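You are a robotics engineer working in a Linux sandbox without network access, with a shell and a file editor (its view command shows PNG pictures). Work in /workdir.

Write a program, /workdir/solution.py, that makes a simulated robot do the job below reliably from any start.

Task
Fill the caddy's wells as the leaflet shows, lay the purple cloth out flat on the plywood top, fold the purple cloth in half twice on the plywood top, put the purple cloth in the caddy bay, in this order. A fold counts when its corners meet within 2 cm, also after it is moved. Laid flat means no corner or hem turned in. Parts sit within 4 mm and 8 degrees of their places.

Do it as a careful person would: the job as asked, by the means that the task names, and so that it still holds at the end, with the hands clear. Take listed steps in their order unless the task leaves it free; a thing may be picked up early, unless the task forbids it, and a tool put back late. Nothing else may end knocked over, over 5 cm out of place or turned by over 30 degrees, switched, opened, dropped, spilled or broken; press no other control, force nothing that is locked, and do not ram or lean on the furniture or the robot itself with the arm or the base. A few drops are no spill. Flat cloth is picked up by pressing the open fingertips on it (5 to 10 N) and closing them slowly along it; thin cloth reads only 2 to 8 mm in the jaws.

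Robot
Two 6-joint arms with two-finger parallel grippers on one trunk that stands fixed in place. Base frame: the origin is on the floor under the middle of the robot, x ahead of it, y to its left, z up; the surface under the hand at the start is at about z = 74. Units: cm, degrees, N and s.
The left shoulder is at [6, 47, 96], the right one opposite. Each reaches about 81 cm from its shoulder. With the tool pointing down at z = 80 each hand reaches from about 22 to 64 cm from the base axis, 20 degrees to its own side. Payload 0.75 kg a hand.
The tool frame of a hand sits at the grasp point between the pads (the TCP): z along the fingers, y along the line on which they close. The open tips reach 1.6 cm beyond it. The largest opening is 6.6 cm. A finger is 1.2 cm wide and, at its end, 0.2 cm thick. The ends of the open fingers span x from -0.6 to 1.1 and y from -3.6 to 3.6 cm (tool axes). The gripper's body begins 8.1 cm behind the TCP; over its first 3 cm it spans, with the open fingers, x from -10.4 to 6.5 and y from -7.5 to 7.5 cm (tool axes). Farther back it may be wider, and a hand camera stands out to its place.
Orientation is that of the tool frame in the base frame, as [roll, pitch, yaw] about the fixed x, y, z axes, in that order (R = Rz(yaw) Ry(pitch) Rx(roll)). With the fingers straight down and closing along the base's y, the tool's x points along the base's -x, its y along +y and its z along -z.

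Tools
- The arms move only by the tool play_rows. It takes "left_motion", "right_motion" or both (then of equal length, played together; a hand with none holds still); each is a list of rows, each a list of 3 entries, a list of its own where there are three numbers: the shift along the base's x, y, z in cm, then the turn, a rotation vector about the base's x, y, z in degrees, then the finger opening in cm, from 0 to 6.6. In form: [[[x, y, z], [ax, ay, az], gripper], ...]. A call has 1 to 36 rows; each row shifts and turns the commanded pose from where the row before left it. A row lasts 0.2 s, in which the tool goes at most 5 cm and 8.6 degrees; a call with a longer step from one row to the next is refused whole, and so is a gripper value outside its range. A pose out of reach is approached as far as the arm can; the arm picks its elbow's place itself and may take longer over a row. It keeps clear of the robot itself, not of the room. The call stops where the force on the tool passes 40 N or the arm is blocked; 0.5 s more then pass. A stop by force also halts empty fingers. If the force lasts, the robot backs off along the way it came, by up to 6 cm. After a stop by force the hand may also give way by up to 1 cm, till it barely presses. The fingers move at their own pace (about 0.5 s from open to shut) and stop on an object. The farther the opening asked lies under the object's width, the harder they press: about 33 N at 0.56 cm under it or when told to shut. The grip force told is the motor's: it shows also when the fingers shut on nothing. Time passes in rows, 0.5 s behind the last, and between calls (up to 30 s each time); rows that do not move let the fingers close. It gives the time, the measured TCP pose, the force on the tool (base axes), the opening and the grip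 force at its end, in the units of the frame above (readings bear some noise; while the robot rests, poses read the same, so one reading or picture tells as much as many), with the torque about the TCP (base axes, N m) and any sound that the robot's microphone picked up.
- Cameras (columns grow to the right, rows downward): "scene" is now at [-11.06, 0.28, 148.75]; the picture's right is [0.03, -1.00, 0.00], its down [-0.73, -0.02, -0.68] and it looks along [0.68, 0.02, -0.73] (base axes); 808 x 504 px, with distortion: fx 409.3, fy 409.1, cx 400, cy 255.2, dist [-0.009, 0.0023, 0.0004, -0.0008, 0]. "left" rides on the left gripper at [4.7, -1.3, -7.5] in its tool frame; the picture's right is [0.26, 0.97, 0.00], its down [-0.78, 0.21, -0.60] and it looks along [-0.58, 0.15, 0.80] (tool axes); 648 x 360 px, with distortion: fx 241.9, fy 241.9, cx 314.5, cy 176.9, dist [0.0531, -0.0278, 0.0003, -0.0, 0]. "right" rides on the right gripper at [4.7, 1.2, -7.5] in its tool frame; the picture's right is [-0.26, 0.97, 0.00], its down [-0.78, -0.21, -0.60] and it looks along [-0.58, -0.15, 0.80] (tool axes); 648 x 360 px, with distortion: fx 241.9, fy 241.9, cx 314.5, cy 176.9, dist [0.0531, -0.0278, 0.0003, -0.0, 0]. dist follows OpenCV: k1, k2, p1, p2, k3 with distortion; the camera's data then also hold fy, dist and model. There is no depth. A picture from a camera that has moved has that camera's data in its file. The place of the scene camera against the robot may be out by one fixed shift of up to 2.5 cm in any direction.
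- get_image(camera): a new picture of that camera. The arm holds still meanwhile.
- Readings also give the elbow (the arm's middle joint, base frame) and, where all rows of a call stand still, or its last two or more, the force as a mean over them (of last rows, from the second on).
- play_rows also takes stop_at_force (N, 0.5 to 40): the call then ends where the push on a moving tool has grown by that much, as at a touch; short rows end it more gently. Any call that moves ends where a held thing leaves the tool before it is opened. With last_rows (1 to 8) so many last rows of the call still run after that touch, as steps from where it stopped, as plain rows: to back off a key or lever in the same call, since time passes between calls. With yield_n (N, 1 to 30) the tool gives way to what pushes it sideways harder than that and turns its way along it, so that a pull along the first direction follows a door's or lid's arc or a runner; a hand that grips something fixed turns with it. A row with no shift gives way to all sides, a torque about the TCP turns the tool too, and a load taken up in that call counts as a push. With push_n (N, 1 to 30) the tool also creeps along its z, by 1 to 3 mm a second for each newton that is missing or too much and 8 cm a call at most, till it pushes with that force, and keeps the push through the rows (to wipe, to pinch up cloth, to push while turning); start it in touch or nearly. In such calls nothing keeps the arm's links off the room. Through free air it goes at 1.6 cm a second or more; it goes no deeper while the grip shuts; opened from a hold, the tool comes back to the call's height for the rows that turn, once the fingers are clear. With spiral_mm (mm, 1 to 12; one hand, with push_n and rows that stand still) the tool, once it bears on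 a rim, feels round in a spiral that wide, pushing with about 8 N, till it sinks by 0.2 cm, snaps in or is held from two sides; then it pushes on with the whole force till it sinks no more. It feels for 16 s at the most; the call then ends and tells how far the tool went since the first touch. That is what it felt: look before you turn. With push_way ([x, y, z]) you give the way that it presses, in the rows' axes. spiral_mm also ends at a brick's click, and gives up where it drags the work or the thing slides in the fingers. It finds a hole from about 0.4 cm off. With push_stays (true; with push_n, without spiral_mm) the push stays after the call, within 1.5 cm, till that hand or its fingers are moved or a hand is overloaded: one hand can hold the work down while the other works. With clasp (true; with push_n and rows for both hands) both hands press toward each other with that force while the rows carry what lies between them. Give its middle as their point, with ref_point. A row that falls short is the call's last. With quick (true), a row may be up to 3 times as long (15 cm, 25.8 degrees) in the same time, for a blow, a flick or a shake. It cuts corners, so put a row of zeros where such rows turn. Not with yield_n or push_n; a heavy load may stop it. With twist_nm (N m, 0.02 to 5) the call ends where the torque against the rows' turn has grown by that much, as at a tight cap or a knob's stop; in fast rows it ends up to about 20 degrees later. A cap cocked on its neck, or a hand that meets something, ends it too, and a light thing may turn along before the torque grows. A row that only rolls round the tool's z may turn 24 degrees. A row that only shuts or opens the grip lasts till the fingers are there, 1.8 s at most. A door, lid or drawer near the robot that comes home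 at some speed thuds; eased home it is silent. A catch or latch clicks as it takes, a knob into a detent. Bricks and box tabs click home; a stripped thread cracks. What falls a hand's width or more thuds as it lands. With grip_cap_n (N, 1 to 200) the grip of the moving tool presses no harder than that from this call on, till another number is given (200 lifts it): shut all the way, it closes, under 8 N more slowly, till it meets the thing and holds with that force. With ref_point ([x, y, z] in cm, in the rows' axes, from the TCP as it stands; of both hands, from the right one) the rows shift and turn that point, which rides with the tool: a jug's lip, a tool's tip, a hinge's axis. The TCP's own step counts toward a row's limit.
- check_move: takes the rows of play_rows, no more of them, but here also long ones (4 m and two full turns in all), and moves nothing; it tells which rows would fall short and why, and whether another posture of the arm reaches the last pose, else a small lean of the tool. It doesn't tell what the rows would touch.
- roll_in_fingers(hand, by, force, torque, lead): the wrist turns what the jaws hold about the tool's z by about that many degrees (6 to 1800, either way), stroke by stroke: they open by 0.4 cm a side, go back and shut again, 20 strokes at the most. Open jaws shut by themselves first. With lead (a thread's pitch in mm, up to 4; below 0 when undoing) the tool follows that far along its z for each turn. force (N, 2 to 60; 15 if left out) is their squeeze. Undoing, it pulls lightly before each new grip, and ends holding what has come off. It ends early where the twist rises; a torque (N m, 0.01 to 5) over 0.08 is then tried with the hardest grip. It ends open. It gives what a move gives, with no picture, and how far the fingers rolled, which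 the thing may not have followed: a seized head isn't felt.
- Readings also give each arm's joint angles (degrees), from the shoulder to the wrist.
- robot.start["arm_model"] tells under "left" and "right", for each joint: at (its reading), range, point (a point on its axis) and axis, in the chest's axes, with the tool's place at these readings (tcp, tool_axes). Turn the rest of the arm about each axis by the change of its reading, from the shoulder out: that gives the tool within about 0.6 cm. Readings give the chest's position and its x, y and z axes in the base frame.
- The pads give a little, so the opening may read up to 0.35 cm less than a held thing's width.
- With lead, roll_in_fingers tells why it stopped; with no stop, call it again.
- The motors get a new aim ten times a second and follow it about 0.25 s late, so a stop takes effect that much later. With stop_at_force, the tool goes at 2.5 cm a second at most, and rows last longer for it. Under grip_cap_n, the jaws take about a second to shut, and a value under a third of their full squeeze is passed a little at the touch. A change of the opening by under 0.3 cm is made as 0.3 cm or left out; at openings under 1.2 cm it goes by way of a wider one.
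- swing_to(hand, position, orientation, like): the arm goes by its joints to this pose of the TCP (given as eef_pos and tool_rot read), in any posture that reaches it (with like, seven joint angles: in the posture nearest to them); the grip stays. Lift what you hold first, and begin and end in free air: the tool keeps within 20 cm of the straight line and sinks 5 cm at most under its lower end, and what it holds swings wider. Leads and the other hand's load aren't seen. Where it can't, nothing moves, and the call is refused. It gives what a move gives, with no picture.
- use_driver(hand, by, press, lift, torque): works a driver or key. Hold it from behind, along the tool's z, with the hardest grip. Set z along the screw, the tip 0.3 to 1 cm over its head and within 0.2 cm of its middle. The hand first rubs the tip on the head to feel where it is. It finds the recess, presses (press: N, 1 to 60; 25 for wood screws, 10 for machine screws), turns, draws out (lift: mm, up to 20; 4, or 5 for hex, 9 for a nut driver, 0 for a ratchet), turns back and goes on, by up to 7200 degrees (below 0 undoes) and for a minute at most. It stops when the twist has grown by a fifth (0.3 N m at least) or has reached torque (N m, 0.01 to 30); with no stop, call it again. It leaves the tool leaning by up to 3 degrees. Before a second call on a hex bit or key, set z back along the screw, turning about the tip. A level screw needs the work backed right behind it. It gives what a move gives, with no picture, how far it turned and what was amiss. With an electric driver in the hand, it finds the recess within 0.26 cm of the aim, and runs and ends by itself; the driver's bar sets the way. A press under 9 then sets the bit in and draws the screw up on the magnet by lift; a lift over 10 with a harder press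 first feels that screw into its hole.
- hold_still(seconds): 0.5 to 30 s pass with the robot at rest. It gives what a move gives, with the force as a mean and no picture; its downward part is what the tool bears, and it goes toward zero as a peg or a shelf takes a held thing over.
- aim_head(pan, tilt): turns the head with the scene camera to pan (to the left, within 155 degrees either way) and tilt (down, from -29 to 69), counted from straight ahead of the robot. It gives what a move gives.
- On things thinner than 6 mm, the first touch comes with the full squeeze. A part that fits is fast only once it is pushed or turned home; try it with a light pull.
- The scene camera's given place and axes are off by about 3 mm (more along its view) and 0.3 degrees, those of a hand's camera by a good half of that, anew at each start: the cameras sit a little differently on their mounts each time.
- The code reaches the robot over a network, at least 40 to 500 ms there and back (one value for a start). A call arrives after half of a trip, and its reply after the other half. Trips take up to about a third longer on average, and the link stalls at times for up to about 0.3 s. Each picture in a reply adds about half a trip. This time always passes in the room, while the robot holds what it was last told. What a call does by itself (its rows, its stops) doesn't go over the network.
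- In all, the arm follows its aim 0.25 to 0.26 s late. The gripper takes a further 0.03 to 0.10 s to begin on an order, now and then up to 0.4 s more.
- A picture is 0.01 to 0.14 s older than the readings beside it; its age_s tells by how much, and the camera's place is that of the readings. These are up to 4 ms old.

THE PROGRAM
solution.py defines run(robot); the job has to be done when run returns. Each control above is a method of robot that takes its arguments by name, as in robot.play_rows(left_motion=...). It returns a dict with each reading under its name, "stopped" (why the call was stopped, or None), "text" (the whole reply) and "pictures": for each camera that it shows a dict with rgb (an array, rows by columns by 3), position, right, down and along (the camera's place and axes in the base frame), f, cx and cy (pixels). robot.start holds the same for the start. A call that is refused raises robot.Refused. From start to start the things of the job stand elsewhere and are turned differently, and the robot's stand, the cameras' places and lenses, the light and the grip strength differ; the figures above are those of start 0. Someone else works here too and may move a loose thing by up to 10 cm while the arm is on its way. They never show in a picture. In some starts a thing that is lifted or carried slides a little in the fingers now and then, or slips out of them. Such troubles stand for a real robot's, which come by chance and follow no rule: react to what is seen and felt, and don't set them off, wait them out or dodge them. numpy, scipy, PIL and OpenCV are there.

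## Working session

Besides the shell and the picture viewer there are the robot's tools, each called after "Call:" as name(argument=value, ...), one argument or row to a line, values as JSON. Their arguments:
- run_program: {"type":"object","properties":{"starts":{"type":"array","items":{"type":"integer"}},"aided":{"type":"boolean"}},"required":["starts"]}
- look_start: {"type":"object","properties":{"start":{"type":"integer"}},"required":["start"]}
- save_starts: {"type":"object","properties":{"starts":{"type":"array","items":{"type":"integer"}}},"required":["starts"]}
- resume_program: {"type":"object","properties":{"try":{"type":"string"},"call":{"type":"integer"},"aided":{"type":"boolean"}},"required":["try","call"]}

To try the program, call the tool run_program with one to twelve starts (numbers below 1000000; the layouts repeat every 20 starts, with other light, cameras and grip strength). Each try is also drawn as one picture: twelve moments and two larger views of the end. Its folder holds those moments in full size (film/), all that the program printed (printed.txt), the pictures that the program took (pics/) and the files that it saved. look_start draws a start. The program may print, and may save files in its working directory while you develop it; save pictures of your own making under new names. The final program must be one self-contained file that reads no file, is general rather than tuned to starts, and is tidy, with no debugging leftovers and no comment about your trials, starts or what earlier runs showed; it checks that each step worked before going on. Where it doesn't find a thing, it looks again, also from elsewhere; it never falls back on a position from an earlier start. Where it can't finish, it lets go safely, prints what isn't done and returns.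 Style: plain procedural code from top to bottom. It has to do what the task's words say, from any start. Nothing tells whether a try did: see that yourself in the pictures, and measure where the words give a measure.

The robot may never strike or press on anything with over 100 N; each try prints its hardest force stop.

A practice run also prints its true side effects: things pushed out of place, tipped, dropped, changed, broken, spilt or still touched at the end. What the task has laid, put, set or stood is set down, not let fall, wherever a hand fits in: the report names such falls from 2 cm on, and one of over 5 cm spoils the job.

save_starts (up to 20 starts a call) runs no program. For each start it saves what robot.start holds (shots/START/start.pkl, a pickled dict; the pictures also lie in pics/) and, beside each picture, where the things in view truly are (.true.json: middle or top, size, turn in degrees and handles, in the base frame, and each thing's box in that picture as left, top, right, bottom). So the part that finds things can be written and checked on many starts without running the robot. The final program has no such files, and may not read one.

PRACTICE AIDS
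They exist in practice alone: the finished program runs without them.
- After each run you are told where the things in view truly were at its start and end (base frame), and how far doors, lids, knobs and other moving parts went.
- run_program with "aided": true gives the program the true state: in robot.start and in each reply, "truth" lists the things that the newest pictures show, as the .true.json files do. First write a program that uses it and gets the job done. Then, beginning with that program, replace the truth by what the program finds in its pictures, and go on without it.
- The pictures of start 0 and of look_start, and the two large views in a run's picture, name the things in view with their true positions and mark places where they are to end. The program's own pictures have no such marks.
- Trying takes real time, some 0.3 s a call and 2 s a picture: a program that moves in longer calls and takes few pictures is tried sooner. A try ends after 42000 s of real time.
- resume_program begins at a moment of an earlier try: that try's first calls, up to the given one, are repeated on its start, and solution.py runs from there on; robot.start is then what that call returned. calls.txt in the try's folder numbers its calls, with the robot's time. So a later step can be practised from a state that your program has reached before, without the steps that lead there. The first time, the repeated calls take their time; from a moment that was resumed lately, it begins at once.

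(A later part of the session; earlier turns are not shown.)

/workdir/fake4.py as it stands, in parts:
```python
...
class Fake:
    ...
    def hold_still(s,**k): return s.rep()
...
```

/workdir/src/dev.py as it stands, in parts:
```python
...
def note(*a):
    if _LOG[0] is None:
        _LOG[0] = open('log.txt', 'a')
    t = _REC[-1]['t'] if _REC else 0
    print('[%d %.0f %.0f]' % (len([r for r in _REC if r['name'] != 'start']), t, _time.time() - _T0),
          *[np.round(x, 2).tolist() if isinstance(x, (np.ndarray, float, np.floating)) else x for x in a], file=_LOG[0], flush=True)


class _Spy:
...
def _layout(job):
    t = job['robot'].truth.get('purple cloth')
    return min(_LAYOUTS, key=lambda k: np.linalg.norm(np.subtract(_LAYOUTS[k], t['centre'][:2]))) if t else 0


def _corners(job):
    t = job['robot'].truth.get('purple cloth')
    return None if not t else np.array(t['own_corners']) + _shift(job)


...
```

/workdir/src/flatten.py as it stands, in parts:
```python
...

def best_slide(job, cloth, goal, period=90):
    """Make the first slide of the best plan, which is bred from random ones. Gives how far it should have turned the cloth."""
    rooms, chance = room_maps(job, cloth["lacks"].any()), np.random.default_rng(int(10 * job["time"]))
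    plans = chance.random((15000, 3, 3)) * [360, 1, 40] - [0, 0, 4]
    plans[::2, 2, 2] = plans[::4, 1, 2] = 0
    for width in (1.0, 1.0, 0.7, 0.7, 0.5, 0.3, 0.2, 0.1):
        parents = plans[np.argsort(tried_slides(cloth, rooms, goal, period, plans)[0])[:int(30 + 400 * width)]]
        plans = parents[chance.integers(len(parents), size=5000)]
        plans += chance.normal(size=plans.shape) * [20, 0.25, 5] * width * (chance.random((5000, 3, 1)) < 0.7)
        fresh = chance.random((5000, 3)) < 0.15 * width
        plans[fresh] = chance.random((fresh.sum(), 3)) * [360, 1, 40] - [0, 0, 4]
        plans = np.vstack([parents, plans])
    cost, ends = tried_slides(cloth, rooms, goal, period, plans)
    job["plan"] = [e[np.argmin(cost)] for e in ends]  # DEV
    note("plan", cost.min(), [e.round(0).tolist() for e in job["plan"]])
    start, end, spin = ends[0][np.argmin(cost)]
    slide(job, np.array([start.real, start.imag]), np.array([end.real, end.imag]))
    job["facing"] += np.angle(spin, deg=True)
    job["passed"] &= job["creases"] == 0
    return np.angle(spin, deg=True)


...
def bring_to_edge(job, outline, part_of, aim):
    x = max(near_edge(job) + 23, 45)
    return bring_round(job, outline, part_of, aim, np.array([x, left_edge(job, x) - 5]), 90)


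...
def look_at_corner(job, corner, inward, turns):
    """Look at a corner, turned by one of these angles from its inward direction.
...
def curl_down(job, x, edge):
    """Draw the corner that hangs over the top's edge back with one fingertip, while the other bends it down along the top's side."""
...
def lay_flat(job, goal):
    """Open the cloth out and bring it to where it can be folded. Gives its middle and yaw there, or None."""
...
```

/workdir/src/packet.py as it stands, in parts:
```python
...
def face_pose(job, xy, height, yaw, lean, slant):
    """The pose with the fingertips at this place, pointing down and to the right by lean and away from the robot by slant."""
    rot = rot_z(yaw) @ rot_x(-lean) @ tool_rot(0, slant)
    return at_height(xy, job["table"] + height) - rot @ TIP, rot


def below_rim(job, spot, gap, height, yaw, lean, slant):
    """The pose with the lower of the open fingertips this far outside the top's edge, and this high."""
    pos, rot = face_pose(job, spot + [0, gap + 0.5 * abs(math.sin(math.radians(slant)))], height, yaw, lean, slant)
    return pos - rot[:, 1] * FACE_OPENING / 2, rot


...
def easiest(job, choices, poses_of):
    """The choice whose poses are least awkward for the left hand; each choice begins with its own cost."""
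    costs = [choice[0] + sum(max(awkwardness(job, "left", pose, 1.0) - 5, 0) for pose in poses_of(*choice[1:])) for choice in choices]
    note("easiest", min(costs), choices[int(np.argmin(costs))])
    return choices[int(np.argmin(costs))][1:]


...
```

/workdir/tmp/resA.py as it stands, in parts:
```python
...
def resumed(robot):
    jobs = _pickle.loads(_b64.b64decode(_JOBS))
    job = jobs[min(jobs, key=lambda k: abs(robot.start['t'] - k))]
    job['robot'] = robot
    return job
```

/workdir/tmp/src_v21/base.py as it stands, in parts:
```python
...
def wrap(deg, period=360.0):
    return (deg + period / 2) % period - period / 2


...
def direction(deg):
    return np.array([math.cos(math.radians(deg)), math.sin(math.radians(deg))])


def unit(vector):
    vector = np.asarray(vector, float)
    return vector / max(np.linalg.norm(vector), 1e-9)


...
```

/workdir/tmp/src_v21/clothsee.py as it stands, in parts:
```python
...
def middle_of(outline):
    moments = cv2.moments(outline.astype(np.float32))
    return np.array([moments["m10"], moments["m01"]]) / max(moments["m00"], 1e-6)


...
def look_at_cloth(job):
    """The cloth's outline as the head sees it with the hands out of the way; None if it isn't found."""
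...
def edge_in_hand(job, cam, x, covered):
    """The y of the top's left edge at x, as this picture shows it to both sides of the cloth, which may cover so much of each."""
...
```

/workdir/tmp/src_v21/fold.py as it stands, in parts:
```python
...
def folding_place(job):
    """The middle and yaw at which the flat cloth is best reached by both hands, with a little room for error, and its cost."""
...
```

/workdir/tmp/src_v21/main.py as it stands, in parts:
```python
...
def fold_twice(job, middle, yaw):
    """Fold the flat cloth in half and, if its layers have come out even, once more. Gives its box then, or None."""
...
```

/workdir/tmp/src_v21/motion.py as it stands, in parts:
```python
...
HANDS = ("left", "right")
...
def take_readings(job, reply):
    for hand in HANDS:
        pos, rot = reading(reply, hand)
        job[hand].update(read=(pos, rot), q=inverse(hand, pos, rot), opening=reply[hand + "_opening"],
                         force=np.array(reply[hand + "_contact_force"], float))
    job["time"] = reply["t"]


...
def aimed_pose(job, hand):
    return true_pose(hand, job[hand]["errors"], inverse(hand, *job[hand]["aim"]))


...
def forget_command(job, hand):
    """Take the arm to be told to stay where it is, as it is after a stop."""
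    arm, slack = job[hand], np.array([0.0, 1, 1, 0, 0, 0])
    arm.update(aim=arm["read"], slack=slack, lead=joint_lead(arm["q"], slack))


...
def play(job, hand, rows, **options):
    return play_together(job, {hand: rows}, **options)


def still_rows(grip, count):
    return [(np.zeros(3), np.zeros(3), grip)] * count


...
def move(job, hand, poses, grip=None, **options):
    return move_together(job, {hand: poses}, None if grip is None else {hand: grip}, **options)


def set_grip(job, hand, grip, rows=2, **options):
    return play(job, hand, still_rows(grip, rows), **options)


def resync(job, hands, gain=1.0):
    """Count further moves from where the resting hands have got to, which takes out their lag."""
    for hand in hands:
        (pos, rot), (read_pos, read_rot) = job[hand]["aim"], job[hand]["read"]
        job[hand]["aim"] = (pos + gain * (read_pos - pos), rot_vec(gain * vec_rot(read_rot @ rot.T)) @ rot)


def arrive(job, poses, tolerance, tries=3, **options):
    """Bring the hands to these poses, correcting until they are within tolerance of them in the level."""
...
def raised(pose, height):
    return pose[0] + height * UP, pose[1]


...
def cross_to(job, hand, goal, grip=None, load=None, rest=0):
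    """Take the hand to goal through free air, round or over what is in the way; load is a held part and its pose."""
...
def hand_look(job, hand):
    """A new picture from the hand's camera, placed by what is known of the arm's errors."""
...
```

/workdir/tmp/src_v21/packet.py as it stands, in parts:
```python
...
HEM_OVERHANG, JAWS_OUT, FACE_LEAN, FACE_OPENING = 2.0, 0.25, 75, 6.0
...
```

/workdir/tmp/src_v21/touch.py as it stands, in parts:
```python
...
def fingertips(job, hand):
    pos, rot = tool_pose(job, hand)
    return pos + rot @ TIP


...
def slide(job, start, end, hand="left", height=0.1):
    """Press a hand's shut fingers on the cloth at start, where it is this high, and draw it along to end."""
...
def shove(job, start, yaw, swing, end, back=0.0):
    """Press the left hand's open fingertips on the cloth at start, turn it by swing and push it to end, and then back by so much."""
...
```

```bash
cd /workdir && sed -i 's/best_slide(/slide_toward(/' src/flatten.py && grep -n "slide_toward" src/*.py | cut -c1-150 && cat > exp_k9.py <<'EOF'


DEV_LIMIT = 1500


def _variant(job):
    note('LAYOUT', _layout(job))
    return dict(skip=True, flat=_layout(job) % 2 == 0)


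def _state(job, tag):
    c = _corners(job)
    note('STATE', tag, 'sides', np.linalg.norm(c - np.roll(c, -1, 0), axis=1).round(1), 'diag', np.linalg.norm(c[:2, :2] - c[2:, :2], axis=1).round(1), 'z', (c[:, 2] - 74.1).round(1))


def _tip(job, tag, edge):
    hand_look(job, 'left')
    c = _corners(job)
    tip = c[np.argmax(c[:, 1])]
    f = fingertips(job, 'left')
    note('TIP', tag, 'corner', tip - [f[0], edge, 74.1], 'fingers', f - [f[0], edge, 74], 'opening', job['left']['opening'])


def curl_up(job, x, edge):
    spot = np.array([x, edge])
    choices = [(0.3 * abs(lean - FACE_LEAN) + 0.1 * slant, lean, slant) for lean in range(45, 81, 5) for slant in (0, 10, 20)]
    attitude = (0, *easiest(job, choices, lambda lean, slant: [below_rim(job, spot, 4, -2.3, 0, lean, slant)]))
    cross_to(job, "left", below_rim(job, spot, 4, 2.5, *attitude), FACE_OPENING)
    move(job, "left", [below_rim(job, spot, 4, -2.3, *attitude)], step=2.5)
    arrive(job, {"left": below_rim(job, spot, 1.2, -2.3, *attitude)}, 0.25, 2, step=1.5)
    move(job, "left", [below_rim(job, spot, 0.1, -1.9, *attitude)], step=0.6, rest=1)
    _tip(job, 'under', edge)
    low = below_rim(job, spot, 1.0, 0.1, *attitude)
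    move(job, "left", [below_rim(job, spot, 0.1, -0.6, *attitude), low], step=0.4, rest=1)
    _tip(job, 'wiped', edge)
    drift = face_pose(job, spot + [0, 1.0], 0.2, *attitude)[0] - low[0]
    play(job, "left", [(drift / 5, np.zeros(3), grip) for grip in (5.0, 4.0, 3.0, 2.0, 1.0)] + still_rows(0, 2), grip_cap_n=200)
    _tip(job, 'shut', edge)
    move(job, "left", [face_pose(job, spot + [0, 0.9], 0.1, 0, lean, attitude[2]) for lean in (40, 5)], step=1.0, rest=1)
    _tip(job, 'stood', edge)
    set_grip(job, 'left', 3.0)
    pose = aimed_pose(job, 'left')
    move(job, 'left', [raised(pose, 3), raised(pose, 8)], rest=2)
    _tip(job, 'left', edge)
    resync(job, ['left'])


def dress_corner(job, outline, index):
    brought = bring_to_edge(job, outline, corner_of, job["facing"] + 90 * index)
    sight = brought and look_at_corner(job, brought[1], brought[0] + 180, (180, 165, 195))
    if sight:
        corner, inward, short, cam = sight
        edge = edge_in_hand(job, cam, corner[0], 3)
        shove(job, corner + 9.3 * direction(inward), wrap(inward + 90), wrap(-90 - inward), np.array([corner[0], edge - 2.3]), 2.3)
        curl_down(job, corner[0], edge)
        job["facing"] = 90.0 - 90 * index
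        job["creases"][index] = max(job["creases"][index], min(4 + 16 * short, 30))
        if short > 0.6:
            for tolerance in (0.2, 0.3, 0.5, 0.7):
                again = look_at_corner(job, np.array([corner[0], edge + 1]), -90, (180, 165, 195))
                if again is None:
                    note('UNSEEN')
                    if tolerance > 0.25: break
                    shove(job, np.array([corner[0], edge - 5]), 0, 0, np.array([corner[0], edge - 10]))
                    continue
                corner, inward, short, cam = again
                edge = edge_in_hand(job, cam, corner[0], 3)
                note('OVERHANG', corner[1] - edge, inward, short)
                if abs(corner[1] - edge - 2.1) < tolerance:
                    curl_up(job, corner[0], edge)
                    look_at_corner(job, np.array([corner[0], edge + 1]), -90, (180, 165, 195))
                    break
                shove(job, corner + 7 * direction(inward), wrap(inward + 90), wrap(-90 - inward), np.array([corner[0], edge + 2.1 - 7]))
        outline = look_at_cloth(job)
    if sight and outline is not None:
        opposite = outline[np.argmin(outline[:, 1])]
        start = opposite + 4 * unit(middle_of(outline) - opposite)
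        slide(job, start, start - [0, 12])


_full_run = run


def run(robot):
    global DEV_LIMIT, forget_corners
    if robot.start['t'] < 1:
        return _full_run(robot)
    robot = _Spy(robot)
    first = robot.hold_still(seconds=0.5)
    job = resumed(robot)
    job['v'] = dict(skip=True, flat=True)
    take_readings(job, first)
    for hand in HANDS:
        forget_command(job, hand)
    DEV_LIMIT = job['time'] + 600
    outline = look_at_cloth(job)
    _state(job, 'before')
    forget_corners(job)
    job['facing'] = 90.0
    dress_corner(job, outline, 0)
    look_at_cloth(job)
    _state(job, 'after')
    forget_corners = lambda job: None
    flat = lay_flat(job, folding_place(job))
    if flat:
        fold_twice(job, *flat)
EOF
./mk.sh tmp/resA.py exp_k9.py && sed -i 's/best_slide/slide_toward/g' fake4.py && timeout 500 python3 fake4.py 4 2>&1 | tail -30; python3 mkfinal.py
```

```text
src/flatten.py:117:def slide_toward(job, cloth, goal, period=90):
src/flatten.py:225:        aim += slide_toward(job, dict(cloth, lack=0 * cloth["lack"], square=(place, aim)), (goal, facing), 360)
src/flatten.py:439:            slide_toward(job, cloth, goal)
3328 solution.py
    return bound(*args, **kwds)
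numpy._core._exceptions._UFuncOutputCastingError: Cannot cast ufunc 'multiply' output from dtype('float64') to dtype('bool') with casting rule 'same_kind'

During handling of the above exception, another exception occurred:

Traceback (most recent call last):
  File "/workdir/fake4.py", line 75, in <module>
    G['run'](Fake())
    ~~~~~~~~^^^^^^^^
  File "solution.py", line 3309, in run
    return _full_run(robot)
  File "solution.py", line 3053, in run
    undone = do_job(job)
  File "solution.py", line 3045, in do_job
    return fold_and_stow(job)
  File "solution.py", line 3017, in fold_and_stow
    flat = lay_flat(job, folding_place(job))
  File "solution.py", line 2629, in lay_flat
    note("FAULT", faulty, job["facing"], job["passed"], job["creases"]); _numbered(job)
    ~~~~^^^^^^^^^^^^^^^^^^^^^^^^^^^^^^^^^^^^^^^^^^^^^^^^^^^^^^^^^^^^^^^
  File "solution.py", line 3075, in note
    *[np.round(x, 2).tolist() if isinstance(x, (np.ndarray, float, np.floating)) else x for x in a], file=_LOG[0], flush=True)
      ~~~~~~~~^^^^^^
numpy._core._exceptions._UFuncOutputCastingError: Cannot cast ufunc 'multiply' output from dtype('float64') to dtype('bool') with casting rule 'same_kind'
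unused at top: []
longest line 168 lines 2977 over 140: 8
```

```bash
cd /workdir && sed -i 's/job\["facing"\], job\["passed"\], job\["creases"\]); _numbered/job["facing"], job["passed"] * 1, job["creases"]); _numbered/' src/flatten.py && ./mk.sh tmp/resA.py exp_k9.py && timeout 500 python3 fake4.py 4 2>&1 | tail -30 | cut -c1-200; grep -E "FAULT|CREASES|END" /tmp/log.txt | tail -8 | cut -c1-200
```

```text
3328 solution.py
slide 7.6 None
slide 9.0 None
slide 8.6 None
slide 8.8 None
slide 9.0 None
slide 9.0 None
slide 9.0 None
slide 8.2 None
slide 8.2 None
slide 8.2 None
slide 7.6 None
slide 9.0 None
slide 10.0 None
slide 9.4 None
slide 9.4 None
slide 9.4 None
slide 10.0 None
slide 10.0 None
slide 9.4 None
slide 10.0 None
fold_once 38.2 True
shove 11.6 None
fold_again 37.0 (array([36.7929018 , 45.04634513]), np.float64(0.758188354296408), array([15.04142143, 15.        ]))
shove 11.6 None
shove 12.4 None
shove 9.4 None
put_in_bay 67.6 True
slide 9.8 None
Done.
{('left', 'things'): (1.1, [60.0, 35.0, 76.0]), ('left', 'caddy'): (0.7, [38.0, -0.0, 78.0]), ('left', 'margin'): (0.7, [39.0, 71.0, 75.0]), ('right', 'things'): (0.9, [29.0, 10.0, 78.0]), ('right', '
[27 45 2] FAULT 1 -25.0 [0, 0, 0, 0] [0.0, 0.0, 0.0, 0.0]
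[91 170 7] FAULT 1 -25.0 [0, 0, 0, 0] [0.0, 0.0, 0.0, 0.0]
[159 306 13] FAULT None -43.0 [0, 1, 1, 1] [0.0, 0.0, 0.0, 0.0]
[163 315 13] CREASES [0.0, 0.0, 0.0, 0.0] [0.0, 0.0, 0.0, 0.0]
[260 502 14] END None
```

Call:
run_program(
  starts=[180,174,175,177,178,183,169,181,172,165,171,168],
  aided=true,
)

```text
start 180: the program ran to its end; ended at 839 s after 398 calls; force stops 0; side effects: none; picture: runs/058_start180/film.png
truly, at the start (base frame, cm): wax tin middle [55.3, -43.1, 76.4], turned 98.0 degrees; pocket lube can middle [37.5, -25.8, 79.6], turned -174.0 degrees; tyre sealant bottle middle [45.8, -27.6, 78.6], turned 15.0 degrees; chrome polish bottle middle [60.4, -29.5, 78.9], turned -147.0 degrees; visor spray bottle middle [39.7, -39.2, 79.0], turned 44.0 degrees; touch-up paint bottle middle [24.1, -35.3, 77.4], turned 37.0 degrees; spare bulb case middle [54.1, -33.9, 76.9], turned -157.0 degrees; purple cloth middle [45.9, 27.6, 75.6], its own corners [[41.9, 27.5, 74.1], [43.1, 16.3, 74.1], [39.7, 25.5, 74.1], [56.3, 39.9, 74.6]], 29% lying open; plywood top top [56.0, 0.0, 74.0], turned -90.0 degrees; caddy bay top [34.6, -10.0, 74.4], turned -90.0 degrees; care kit caddy middle [41.0, -10.0, 75.5], turned -90.0 degrees
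truly, at the end (base frame, cm): wax tin middle [55.3, -43.1, 76.4], turned 98.0 degrees; pocket lube can middle [37.5, -25.8, 79.6], turned -174.0 degrees; tyre sealant bottle middle [45.8, -27.6, 78.6], turned 15.0 degrees; chrome polish bottle middle [60.4, -29.5, 78.9], turned -147.0 degrees; visor spray bottle middle [39.7, -39.2, 79.0], turned 44.0 degrees; touch-up paint bottle middle [24.1, -35.3, 77.4], turned 37.0 degrees; spare bulb case middle [54.1, -33.9, 76.9], turned -157.0 degrees; purple cloth middle [34.3, -9.9, 74.8], its own corners [[27.9, -2.2, 74.6], [28.0, -2.8, 75.5], [27.6, -3.2, 75.4], [27.6, -2.5, 74.5]], 27% lying open; plywood top top [56.0, 0.0, 74.0], turned -90.0 degrees; caddy bay top [34.6, -10.0, 74.4], turned -90.0 degrees
Done.

start 174: the program ran to its end; ended at 462 s after 226 calls; force stops 1, the hardest at 40 N; side effects: none; picture: runs/058_start174/film.png
truly, at the start (base frame, cm): wax tin middle [38.1, -29.2, 76.4], turned -86.0 degrees; pocket lube can middle [67.7, -15.8, 79.6], turned -152.0 degrees; tyre sealant bottle middle [35.8, -20.9, 78.6], turned -5.0 degrees; chrome polish bottle middle [47.1, -25.3, 78.9], turned -21.0 degrees; visor spray bottle middle [43.5, -41.8, 79.0], turned 27.0 degrees; touch-up paint bottle middle [53.8, -27.8, 77.4], turned 153.0 degrees; spare bulb case middle [62.6, -31.8, 76.9], turned 59.0 degrees; purple cloth middle [48.6, 28.3, 75.6], its own corners [[44.6, 28.3, 74.1], [47.7, 19.1, 74.1], [42.0, 28.6, 74.1], [57.6, 41.9, 74.4]], 26% lying open; plywood top top [61.0, 5.0, 74.0], turned -90.0 degrees; caddy bay top [39.6, -5.0, 74.4], turned -90.0 degrees; care kit caddy middle [46.0, -5.0, 75.5], turned -90.0 degrees
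truly, at the end (base frame, cm): wax tin middle [38.1, -29.2, 76.4], turned -86.0 degrees; pocket lube can middle [67.7, -15.8, 79.6], turned -152.0 degrees; tyre sealant bottle middle [35.8, -20.9, 78.6], turned -5.0 degrees; chrome polish bottle middle [47.1, -25.3, 78.9], turned -21.0 degrees; visor spray bottle middle [43.5, -41.8, 79.0], turned 27.0 degrees; touch-up paint bottle middle [53.8, -27.8, 77.4], turned 153.0 degrees; spare bulb case middle [62.6, -31.8, 76.9], turned 59.0 degrees; purple cloth middle [39.1, -4.8, 74.9], its own corners [[33.2, 3.0, 74.7], [32.2, 2.3, 74.5], [32.0, 1.7, 75.1], [32.0, 2.0, 74.9]], 26% lying open; plywood top top [61.0, 5.0, 74.0], turned -90.0 degrees; caddy bay top [39.6, -5.0, 74.4], turned -90.0 degrees
Done.

start 175: the program ran to its end; ended at 1520 s after 701 calls; force stops 1, the hardest at 56 N; side effects: none; picture: runs/058_start175/film.png
truly, at the start (base frame, cm): wax tin middle [23.5, -53.4, 76.4], turned 83.0 degrees; pocket lube can middle [28.8, -39.9, 79.6], turned -173.0 degrees; tyre sealant bottle middle [49.7, -50.3, 78.6], turned 140.0 degrees; chrome polish bottle middle [44.2, -39.8, 78.9], turned -99.0 degrees; visor spray bottle middle [51.2, -35.8, 79.0], turned 10.0 degrees; touch-up paint bottle middle [27.0, -30.3, 77.4], turned -88.0 degrees; spare bulb case middle [55.4, -43.7, 76.9], turned -121.0 degrees; purple cloth middle [36.0, 13.9, 76.1], its own corners [[31.0, 13.5, 74.1], [34.5, 4.4, 74.1], [29.8, 14.0, 76.4], [45.8, 21.8, 74.1]], 19% lying open; plywood top top [51.0, -5.0, 74.0], turned -90.0 degrees; caddy bay top [29.6, -15.0, 74.4], turned -90.0 degrees; care kit caddy middle [36.0, -15.0, 75.5], turned -90.0 degrees; leaflet middle [71.9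, -16.2, 87.3], turned -87.0 degrees
truly, at the end (base frame, cm): wax tin middle [23.5, -53.4, 76.4], turned 83.0 degrees; pocket lube can middle [28.8, -39.9, 79.6], turned -173.0 degrees; tyre sealant bottle middle [49.7, -50.3, 78.6], turned 140.0 degrees; chrome polish bottle middle [44.2, -39.8, 78.9], turned -99.0 degrees; visor spray bottle middle [51.2, -35.8, 79.0], turned 10.0 degrees; touch-up paint bottle middle [27.0, -30.3, 77.4], turned -88.0 degrees; spare bulb case middle [55.4, -43.7, 76.9], turned -121.0 degrees; purple cloth middle [44.4, 26.5, 74.2], its own corners [[36.4, 45.5, 74.4], [63.0, 35.4, 74.1], [52.8, 7.7, 74.8], [25.4, 18.3, 74.1]], 99% lying open; plywood top top [51.0, -5.0, 74.0], turned -90.0 degrees; caddy bay top [29.6, -15.0, 74.4], turned -90.0 degrees
Not done: the cloth is not laid flat, folded and put in the bay

start 177: the program ran to its end; ended at 393 s after 188 calls; force stops 0; side effects: none; picture: runs/058_start177/film.png
truly, at the start (base frame, cm): wax tin middle [42.2, -42.9, 76.4], turned -150.0 degrees; pocket lube can middle [56.7, -42.7, 79.6], turned -146.0 degrees; tyre sealant bottle middle [36.6, -27.1, 78.6], turned -162.0 degrees; chrome polish bottle middle [76.3, -35.7, 78.9], turned -2.0 degrees; visor spray bottle middle [59.5, -27.8, 79.0], turned 173.0 degrees; touch-up paint bottle middle [48.5, -23.7, 77.4], turned 178.0 degrees; spare bulb case middle [65.2, -35.0, 76.9], turned 164.0 degrees; purple cloth middle [47.9, 20.8, 76.0], its own corners [[43.1, 20.3, 74.1], [46.3, 9.6, 74.3], [41.8, 19.6, 77.4], [55.8, 31.4, 74.3]], 22% lying open; plywood top top [66.0, 0.0, 74.0], turned -90.0 degrees; caddy bay top [44.6, -10.0, 74.4], turned -90.0 degrees; care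 kit caddy middle [51.0, -10.0, 75.5], turned -90.0 degrees
truly, at the end (base frame, cm): wax tin middle [42.2, -42.9, 76.4], turned -150.0 degrees; pocket lube can middle [56.7, -42.7, 79.6], turned -146.0 degrees; tyre sealant bottle middle [36.6, -27.1, 78.6], turned -162.0 degrees; chrome polish bottle middle [76.3, -35.7, 78.9], turned -2.0 degrees; visor spray bottle middle [59.5, -27.8, 79.0], turned 173.0 degrees; touch-up paint bottle middle [48.5, -23.7, 77.4], turned 178.0 degrees; spare bulb case middle [65.2, -35.0, 76.9], turned 164.0 degrees; purple cloth middle [44.0, -10.3, 74.8], its own corners [[37.5, -2.9, 75.8], [37.0, -2.8, 74.8], [37.5, -2.9, 74.6], [37.7, -3.3, 74.5]], 27% lying open; plywood top top [66.0, 0.0, 74.0], turned -90.0 degrees; caddy bay top [44.6, -10.0, 74.4], turned -90.0 degrees
Done.

start 178: the program ran to its end; ended at 515 s after 252 calls; force stops 0; side effects: none; picture: runs/058_start178/film.png
truly, at the start (base frame, cm): wax tin middle [36.2, -29.8, 76.4], turned 157.0 degrees; pocket lube can middle [59.9, -31.0, 79.6], turned 56.0 degrees; tyre sealant bottle middle [30.1, -38.7, 78.6], turned -171.0 degrees; chrome polish bottle middle [46.1, -25.4, 78.9], turned 155.0 degrees; visor spray bottle middle [40.3, -46.6, 79.0], turned 10.0 degrees; touch-up paint bottle middle [51.7, -42.7, 77.4], turned -109.0 degrees; spare bulb case middle [26.8, -28.5, 76.9], turned -141.0 degrees; purple cloth middle [43.3, 26.2, 76.3], its own corners [[39.0, 26.8, 74.1], [43.6, 17.8, 74.1], [36.3, 22.4, 78.3], [51.3, 37.2, 74.1]], 22% lying open; plywood top top [56.0, 0.0, 74.0], turned -90.0 degrees; caddy bay top [34.6, -10.0, 74.4], turned -90.0 degrees; care kit caddy middle [41.0, -10.0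, 75.5], turned -90.0 degrees
truly, at the end (base frame, cm): wax tin middle [36.2, -29.8, 76.4], turned 157.0 degrees; pocket lube can middle [59.9, -31.0, 79.6], turned 56.0 degrees; tyre sealant bottle middle [30.1, -38.7, 78.6], turned -171.0 degrees; chrome polish bottle middle [46.1, -25.4, 78.9], turned 155.0 degrees; visor spray bottle middle [40.3, -46.6, 79.0], turned 10.0 degrees; touch-up paint bottle middle [51.7, -42.7, 77.4], turned -109.0 degrees; spare bulb case middle [26.8, -28.5, 76.9], turned -141.0 degrees; purple cloth middle [34.5, -9.9, 74.8], its own corners [[28.0, -2.5, 74.8], [29.2, -4.1, 74.8], [27.6, -3.3, 74.9], [27.4, -2.9, 74.7]], 27% lying open; plywood top top [56.0, 0.0, 74.0], turned -90.0 degrees; caddy bay top [34.6, -10.0, 74.4], turned -90.0 degrees
Done.

start 183: the program ran to its end; ended at 505 s after 243 calls; force stops 0; side effects: none; picture: runs/058_start183/film.png
truly, at the start (base frame, cm): wax tin middle [57.4, -27.3, 76.4], turned 2.0 degrees; pocket lube can middle [41.8, -40.7, 79.6], turned 141.0 degrees; tyre sealant bottle middle [28.7, -23.2, 78.6], turned -77.0 degrees; chrome polish bottle middle [49.5, -27.8, 78.9], turned -168.0 degrees; visor spray bottle middle [26.0, -30.8, 79.0], turned -125.0 degrees; touch-up paint bottle middle [44.4, -20.7, 77.4], turned -94.0 degrees; spare bulb case middle [27.0, -37.5, 76.9], turned 156.0 degrees; purple cloth middle [39.1, 26.7, 76.2], its own corners [[34.0, 25.8, 74.1], [38.4, 16.9, 74.1], [33.3, 25.3, 77.5], [47.1, 34.4, 74.1]], 20% lying open; plywood top top [51.0, 5.0, 74.0], turned -90.0 degrees; caddy bay top [29.6, -5.0, 74.4], turned -90.0 degrees; care kit caddy middle [36.0, -5.0, 75.5], turned -90.0 degrees; leaflet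 middle [70.7, 2.0, 87.3], turned -83.0 degrees
truly, at the end (base frame, cm): wax tin middle [57.4, -27.3, 76.4], turned 2.0 degrees; pocket lube can middle [41.8, -40.7, 79.6], turned 141.0 degrees; tyre sealant bottle middle [28.7, -23.2, 78.6], turned -77.0 degrees; chrome polish bottle middle [49.5, -27.8, 78.9], turned -168.0 degrees; visor spray bottle middle [26.0, -30.8, 79.0], turned -125.0 degrees; touch-up paint bottle middle [44.4, -20.7, 77.4], turned -94.0 degrees; spare bulb case middle [27.0, -37.5, 76.9], turned 156.0 degrees; purple cloth middle [29.3, -5.0, 74.8], its own corners [[22.2, 1.8, 75.0], [22.2, 2.4, 74.7], [22.0, 1.8, 74.6], [22.6, 1.7, 74.5]], 27% lying open; plywood top top [51.0, 5.0, 74.0], turned -90.0 degrees; caddy bay top [29.6, -5.0, 74.4], turned -90.0 degrees
Done.

start 169: the program ran to its end; ended at 609 s after 310 calls; force stops 0; side effects: none; picture: runs/058_start169/film.png
truly, at the start (base frame, cm): wax tin middle [53.9, -26.1, 76.4], turned -19.0 degrees; pocket lube can middle [64.7, -21.3, 79.6], turned 82.0 degrees; tyre sealant bottle middle [43.3, -37.4, 78.6], turned -103.0 degrees; chrome polish bottle middle [33.3, -38.2, 78.9], turned 72.0 degrees; visor spray bottle middle [58.5, -33.6, 79.0], turned -166.0 degrees; touch-up paint bottle middle [44.7, -22.2, 77.4], turned 95.0 degrees; spare bulb case middle [33.8, -28.1, 76.9], turned -171.0 degrees; purple cloth middle [46.6, 23.2, 75.9], its own corners [[42.4, 23.7, 74.1], [46.7, 16.7, 74.1], [42.5, 20.7, 74.8], [56.2, 34.4, 75.0]], 21% lying open; plywood top top [61.0, 5.0, 74.0], turned -90.0 degrees; caddy bay top [39.6, -5.0, 74.4], turned -90.0 degrees; care kit caddy middle [46.0, -5.0, 75.5], turned -90.0 degrees
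truly, at the end (base frame, cm): wax tin middle [53.9, -26.1, 76.4], turned -19.0 degrees; pocket lube can middle [64.7, -21.3, 79.6], turned 82.0 degrees; tyre sealant bottle middle [43.3, -37.4, 78.6], turned -103.0 degrees; chrome polish bottle middle [33.3, -38.2, 78.9], turned 72.0 degrees; visor spray bottle middle [58.5, -33.6, 79.0], turned -166.0 degrees; touch-up paint bottle middle [44.7, -22.2, 77.4], turned 95.0 degrees; spare bulb case middle [33.8, -28.1, 76.9], turned -171.0 degrees; purple cloth middle [39.4, -5.2, 74.9], its own corners [[32.9, 1.9, 76.2], [33.0, 1.7, 74.5], [32.9, 1.7, 74.7], [32.3, 2.2, 74.8]], 27% lying open; plywood top top [61.0, 5.0, 74.0], turned -90.0 degrees; caddy bay top [39.6, -5.0, 74.4], turned -90.0 degrees
Done.

start 181: the program ran to its end; ended at 1531 s after 688 calls; force stops 0; side effects: none; picture: runs/058_start181/film.png
truly, at the start (base frame, cm): wax tin middle [49.6, -29.5, 76.4], turned -86.0 degrees; pocket lube can middle [69.6, -33.7, 79.6], turned -148.0 degrees; tyre sealant bottle middle [36.4, -26.4, 78.6], turned -109.0 degrees; chrome polish bottle middle [53.6, -41.4, 78.9], turned -84.0 degrees; visor spray bottle middle [41.5, -46.8, 79.0], turned -127.0 degrees; touch-up paint bottle middle [40.9, -34.1, 77.4], turned -115.0 degrees; spare bulb case middle [65.3, -26.2, 76.9], turned -170.0 degrees; purple cloth middle [45.6, 29.3, 76.3], its own corners [[40.9, 27.5, 74.1], [48.2, 20.4, 74.1], [40.1, 25.0, 78.2], [50.5, 41.7, 74.3]], 21% lying open; plywood top top [66.0, 0.0, 74.0], turned -90.0 degrees; caddy bay top [44.6, -10.0, 74.4], turned -90.0 degrees; care kit caddy middle [51.0, -10.0, 75.5], turned -90.0 degrees
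truly, at the end (base frame, cm): wax tin middle [49.6, -29.5, 76.4], turned -86.0 degrees; pocket lube can middle [69.6, -33.7, 79.6], turned -148.0 degrees; tyre sealant bottle middle [36.4, -26.4, 78.6], turned -109.0 degrees; chrome polish bottle middle [53.6, -41.4, 78.9], turned -84.0 degrees; visor spray bottle middle [41.5, -46.8, 79.0], turned -127.0 degrees; touch-up paint bottle middle [40.9, -34.1, 77.4], turned -115.0 degrees; spare bulb case middle [65.3, -26.2, 76.9], turned -170.0 degrees; purple cloth middle [45.0, 22.9, 74.2], its own corners [[62.2, 11.5, 74.1], [33.6, 5.8, 74.1], [28.0, 34.3, 74.2], [56.1, 40.0, 74.1]], 99% lying open; plywood top top [66.0, 0.0, 74.0], turned -90.0 degrees; caddy bay top [44.6, -10.0, 74.4], turned -90.0 degrees
Not done: the cloth is not laid flat, folded and put in the bay

start 172: the program ran to its end; ended at 901 s after 444 calls; force stops 0; side effects: none; picture: runs/058_start172/film.png
truly, at the start (base frame, cm): wax tin middle [32.9, -47.6, 76.4], turned -18.0 degrees; pocket lube can middle [62.8, -32.0, 79.6], turned -22.0 degrees; tyre sealant bottle middle [39.6, -37.3, 78.6], turned 20.0 degrees; chrome polish bottle middle [47.2, -54.3, 78.9], turned -101.0 degrees; visor spray bottle middle [53.8, -36.8, 79.0], turned 116.0 degrees; touch-up paint bottle middle [52.0, -30.3, 77.4], turned 163.0 degrees; spare bulb case middle [53.5, -50.6, 76.9], turned 64.0 degrees; purple cloth middle [46.9, 21.9, 76.5], its own corners [[42.8, 20.6, 74.1], [48.3, 16.3, 74.1], [42.2, 22.2, 74.1], [49.3, 33.0, 74.1]], 21% lying open; plywood top top [61.0, -5.0, 74.0], turned -90.0 degrees; caddy bay top [39.6, -15.0, 74.4], turned -90.0 degrees; care kit caddy middle [46.0, -15.0, 75.5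], turned -90.0 degrees
truly, at the end (base frame, cm): wax tin middle [32.9, -47.6, 76.4], turned -18.0 degrees; pocket lube can middle [62.8, -32.0, 79.6], turned -22.0 degrees; tyre sealant bottle middle [39.6, -37.3, 78.6], turned 20.0 degrees; chrome polish bottle middle [47.2, -54.3, 78.9], turned -101.0 degrees; visor spray bottle middle [53.8, -36.8, 79.0], turned 116.0 degrees; touch-up paint bottle middle [52.0, -30.3, 77.4], turned 163.0 degrees; spare bulb case middle [53.5, -50.6, 76.9], turned 64.0 degrees; purple cloth middle [38.9, -15.1, 74.9], its own corners [[32.8, -7.3, 74.5], [32.5, -8.7, 75.5], [32.7, -7.3, 75.3], [32.5, -7.6, 75.2]], 26% lying open; plywood top top [61.0, -5.0, 74.0], turned -90.0 degrees; caddy bay top [39.6, -15.0, 74.4], turned -90.0 degrees
Done.

start 165: the program ran to its end; ended at 1259 s after 561 calls; force stops 0; side effects: none; picture: runs/058_start165/film.png
truly, at the start (base frame, cm): wax tin middle [28.1, -33.2, 76.4], turned -1.0 degrees; pocket lube can middle [34.9, -23.2, 79.6], turned -101.0 degrees; tyre sealant bottle middle [59.2, -11.7, 78.6], turned -112.0 degrees; chrome polish bottle middle [25.5, -23.9, 78.9], turned 4.0 degrees; visor spray bottle middle [49.7, -35.4, 79.0], turned -97.0 degrees; touch-up paint bottle middle [43.9, -26.3, 77.4], turned -35.0 degrees; spare bulb case middle [29.7, -47.8, 76.9], turned -41.0 degrees; purple cloth middle [37.9, 32.3, 75.9], its own corners [[33.6, 32.7, 74.1], [38.8, 24.6, 74.1], [31.8, 29.0, 77.5], [44.4, 43.9, 74.1]], 21% lying open; plywood top top [51.0, 5.0, 74.0], turned -90.0 degrees; caddy bay top [29.6, -5.0, 74.4], turned -90.0 degrees; care kit caddy middle [36.0, -5.0, 75.5], turned -90.0 degrees; leaflet middle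 [74.4, -12.7, 87.3], turned -92.0 degrees
truly, at the end (base frame, cm): wax tin middle [28.1, -33.2, 76.4], turned -1.0 degrees; pocket lube can middle [34.9, -23.2, 79.6], turned -101.0 degrees; tyre sealant bottle middle [59.2, -11.7, 78.6], turned -112.0 degrees; chrome polish bottle middle [25.5, -23.9, 78.9], turned 4.0 degrees; visor spray bottle middle [49.7, -35.4, 79.0], turned -97.0 degrees; touch-up paint bottle middle [43.9, -26.3, 77.4], turned -35.0 degrees; spare bulb case middle [29.7, -47.8, 76.9], turned -41.0 degrees; purple cloth middle [29.1, -4.8, 75.0], its own corners [[22.7, 2.5, 74.5], [23.4, 2.3, 75.3], [22.7, 2.8, 74.5], [22.2, 2.0, 74.8]], 25% lying open; plywood top top [51.0, 5.0, 74.0], turned -90.0 degrees; caddy bay top [29.6, -5.0, 74.4], turned -90.0 degrees
Done.

start 171: the program ran to its end; ended at 1325 s after 604 calls; force stops 0; side effects: none; picture: runs/058_start171/film.png
truly, at the start (base frame, cm): wax tin middle [44.6, -42.5, 76.4], turned 159.0 degrees; pocket lube can middle [58.5, -22.7, 79.6], turned 136.0 degrees; tyre sealant bottle middle [36.4, -25.2, 78.6], turned -156.0 degrees; chrome polish bottle middle [62.5, -32.9, 78.9], turned -100.0 degrees; visor spray bottle middle [46.1, -26.4, 79.0], turned 90.0 degrees; touch-up paint bottle middle [49.5, -20.0, 77.4], turned 116.0 degrees; spare bulb case middle [50.8, -32.9, 76.9], turned 134.0 degrees; purple cloth middle [46.6, 36.1, 76.4], its own corners [[42.0, 35.8, 74.1], [47.1, 29.5, 74.1], [40.1, 33.8, 74.1], [45.8, 48.7, 74.1]], 20% lying open; plywood top top [61.0, 5.0, 74.0], turned -90.0 degrees; caddy bay top [39.6, -5.0, 74.4], turned -90.0 degrees; care kit caddy middle [46.0, -5.0, 75.5], turned -90.0 degrees
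truly, at the end (base frame, cm): wax tin middle [44.6, -42.5, 76.4], turned 159.0 degrees; pocket lube can middle [58.5, -22.7, 79.6], turned 136.0 degrees; tyre sealant bottle middle [36.4, -25.2, 78.6], turned -156.0 degrees; chrome polish bottle middle [62.5, -32.9, 78.9], turned -100.0 degrees; visor spray bottle middle [46.1, -26.4, 79.0], turned 90.0 degrees; touch-up paint bottle middle [49.5, -20.0, 77.4], turned 116.0 degrees; spare bulb case middle [50.8, -32.9, 76.9], turned 134.0 degrees; purple cloth middle [39.5, -4.7, 75.0], its own corners [[32.5, 2.2, 76.5], [33.4, 2.1, 74.7], [33.1, 2.5, 74.5], [32.9, 1.6, 76.7]], 26% lying open; plywood top top [61.0, 5.0, 74.0], turned -90.0 degrees; caddy bay top [39.6, -5.0, 74.4], turned -90.0 degrees
Done.

start 168: the program ran to its end; ended at 558 s after 280 calls; force stops 0; side effects: none; picture: runs/058_start168/film.png
truly, at the start (base frame, cm): wax tin middle [39.9, -30.1, 76.4], turned -152.0 degrees; pocket lube can middle [73.6, -28.4, 79.6], turned -55.0 degrees; tyre sealant bottle middle [58.9, -24.6, 78.6], turned -64.0 degrees; chrome polish bottle middle [48.8, -26.7, 78.9], turned 54.0 degrees; visor spray bottle middle [40.3, -21.2, 79.0], turned -109.0 degrees; touch-up paint bottle middle [72.2, -20.5, 77.4], turned 179.0 degrees; spare bulb case middle [48.1, -43.5, 76.9], turned 43.0 degrees; purple cloth middle [52.5, 27.5, 76.3], its own corners [[48.2, 27.2, 74.1], [55.1, 20.8, 74.1], [49.6, 23.5, 80.8], [50.2, 41.1, 74.1]], 21% lying open; plywood top top [61.0, 5.0, 74.0], turned -90.0 degrees; caddy bay top [39.6, -5.0, 74.4], turned -90.0 degrees; care kit caddy middle [46.0, -5.0, 75.5], turned -90.0 degrees
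truly, at the end (base frame, cm): wax tin middle [39.9, -30.1, 76.4], turned -152.0 degrees; pocket lube can middle [73.6, -28.4, 79.6], turned -55.0 degrees; tyre sealant bottle middle [58.9, -24.6, 78.6], turned -64.0 degrees; chrome polish bottle middle [48.8, -26.7, 78.9], turned 54.0 degrees; visor spray bottle middle [40.3, -21.2, 79.0], turned -109.0 degrees; touch-up paint bottle middle [72.2, -20.5, 77.4], turned 179.0 degrees; spare bulb case middle [48.1, -43.5, 76.9], turned 43.0 degrees; purple cloth middle [39.3, -5.3, 74.9], its own corners [[32.5, 1.8, 74.6], [32.3, 0.5, 75.6], [33.8, 2.9, 74.5], [33.1, 2.9, 74.6]], 27% lying open; plywood top top [61.0, 5.0, 74.0], turned -90.0 degrees; caddy bay top [39.6, -5.0, 74.4], turned -90.0 degrees
Done.
```

Call:
resume_program(
  try="044_start140",
  call=236,
  aided=true,
)

```text
start 140: the program ran to its end; ended at 996 s after 264 calls; force stops 0; side effects: none; picture: runs/059_start140/film.png
truly, at the start (base frame, cm): wax tin middle [55.3, -43.1, 76.4], turned 98.0 degrees; pocket lube can middle [37.5, -25.8, 79.6], turned -174.0 degrees; tyre sealant bottle middle [45.8, -27.6, 78.6], turned 15.0 degrees; chrome polish bottle middle [60.4, -29.5, 78.9], turned -147.0 degrees; visor spray bottle middle [39.7, -39.2, 79.0], turned 44.0 degrees; touch-up paint bottle middle [24.1, -35.3, 77.4], turned 37.0 degrees; spare bulb case middle [54.1, -33.9, 76.9], turned -157.0 degrees; purple cloth middle [45.8, 27.7, 75.6], its own corners [[41.9, 27.5, 74.1], [43.1, 16.3, 74.1], [39.7, 25.5, 74.1], [56.3, 39.9, 74.6]], 29% lying open; plywood top top [56.0, 0.0, 74.0], turned -90.0 degrees; caddy bay top [34.6, -10.0, 74.4], turned -90.0 degrees; care kit caddy middle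 [41.0, -10.0, 75.5], turned -90.0 degrees
truly, at the end (base frame, cm): wax tin middle [54.1, -3.4, 76.8], turned 146.0 degrees; pocket lube can middle [54.4, -10.7, 80.0], turned -175.0 degrees; tyre sealant bottle middle [54.2, -17.1, 79.0], turned 90.0 degrees; chrome polish bottle middle [47.8, -3.0, 79.3], turned -90.0 degrees; visor spray bottle middle [48.0, -9.0, 79.4], turned -28.0 degrees; touch-up paint bottle middle [48.0, -13.6, 77.8], turned 109.0 degrees; spare bulb case middle [48.0, -18.0, 77.3], turned -90.0 degrees; purple cloth middle [33.6, 43.9, 74.5], its own corners [[40.0, 36.6, 74.1], [40.3, 36.8, 74.2], [40.0, 36.0, 74.3], [39.6, 36.4, 74.7]], 26% lying open; plywood top top [56.0, 0.0, 74.0], turned -90.0 degrees; caddy bay top [34.7, -9.9, 74.4], turned -90.0 degrees
```

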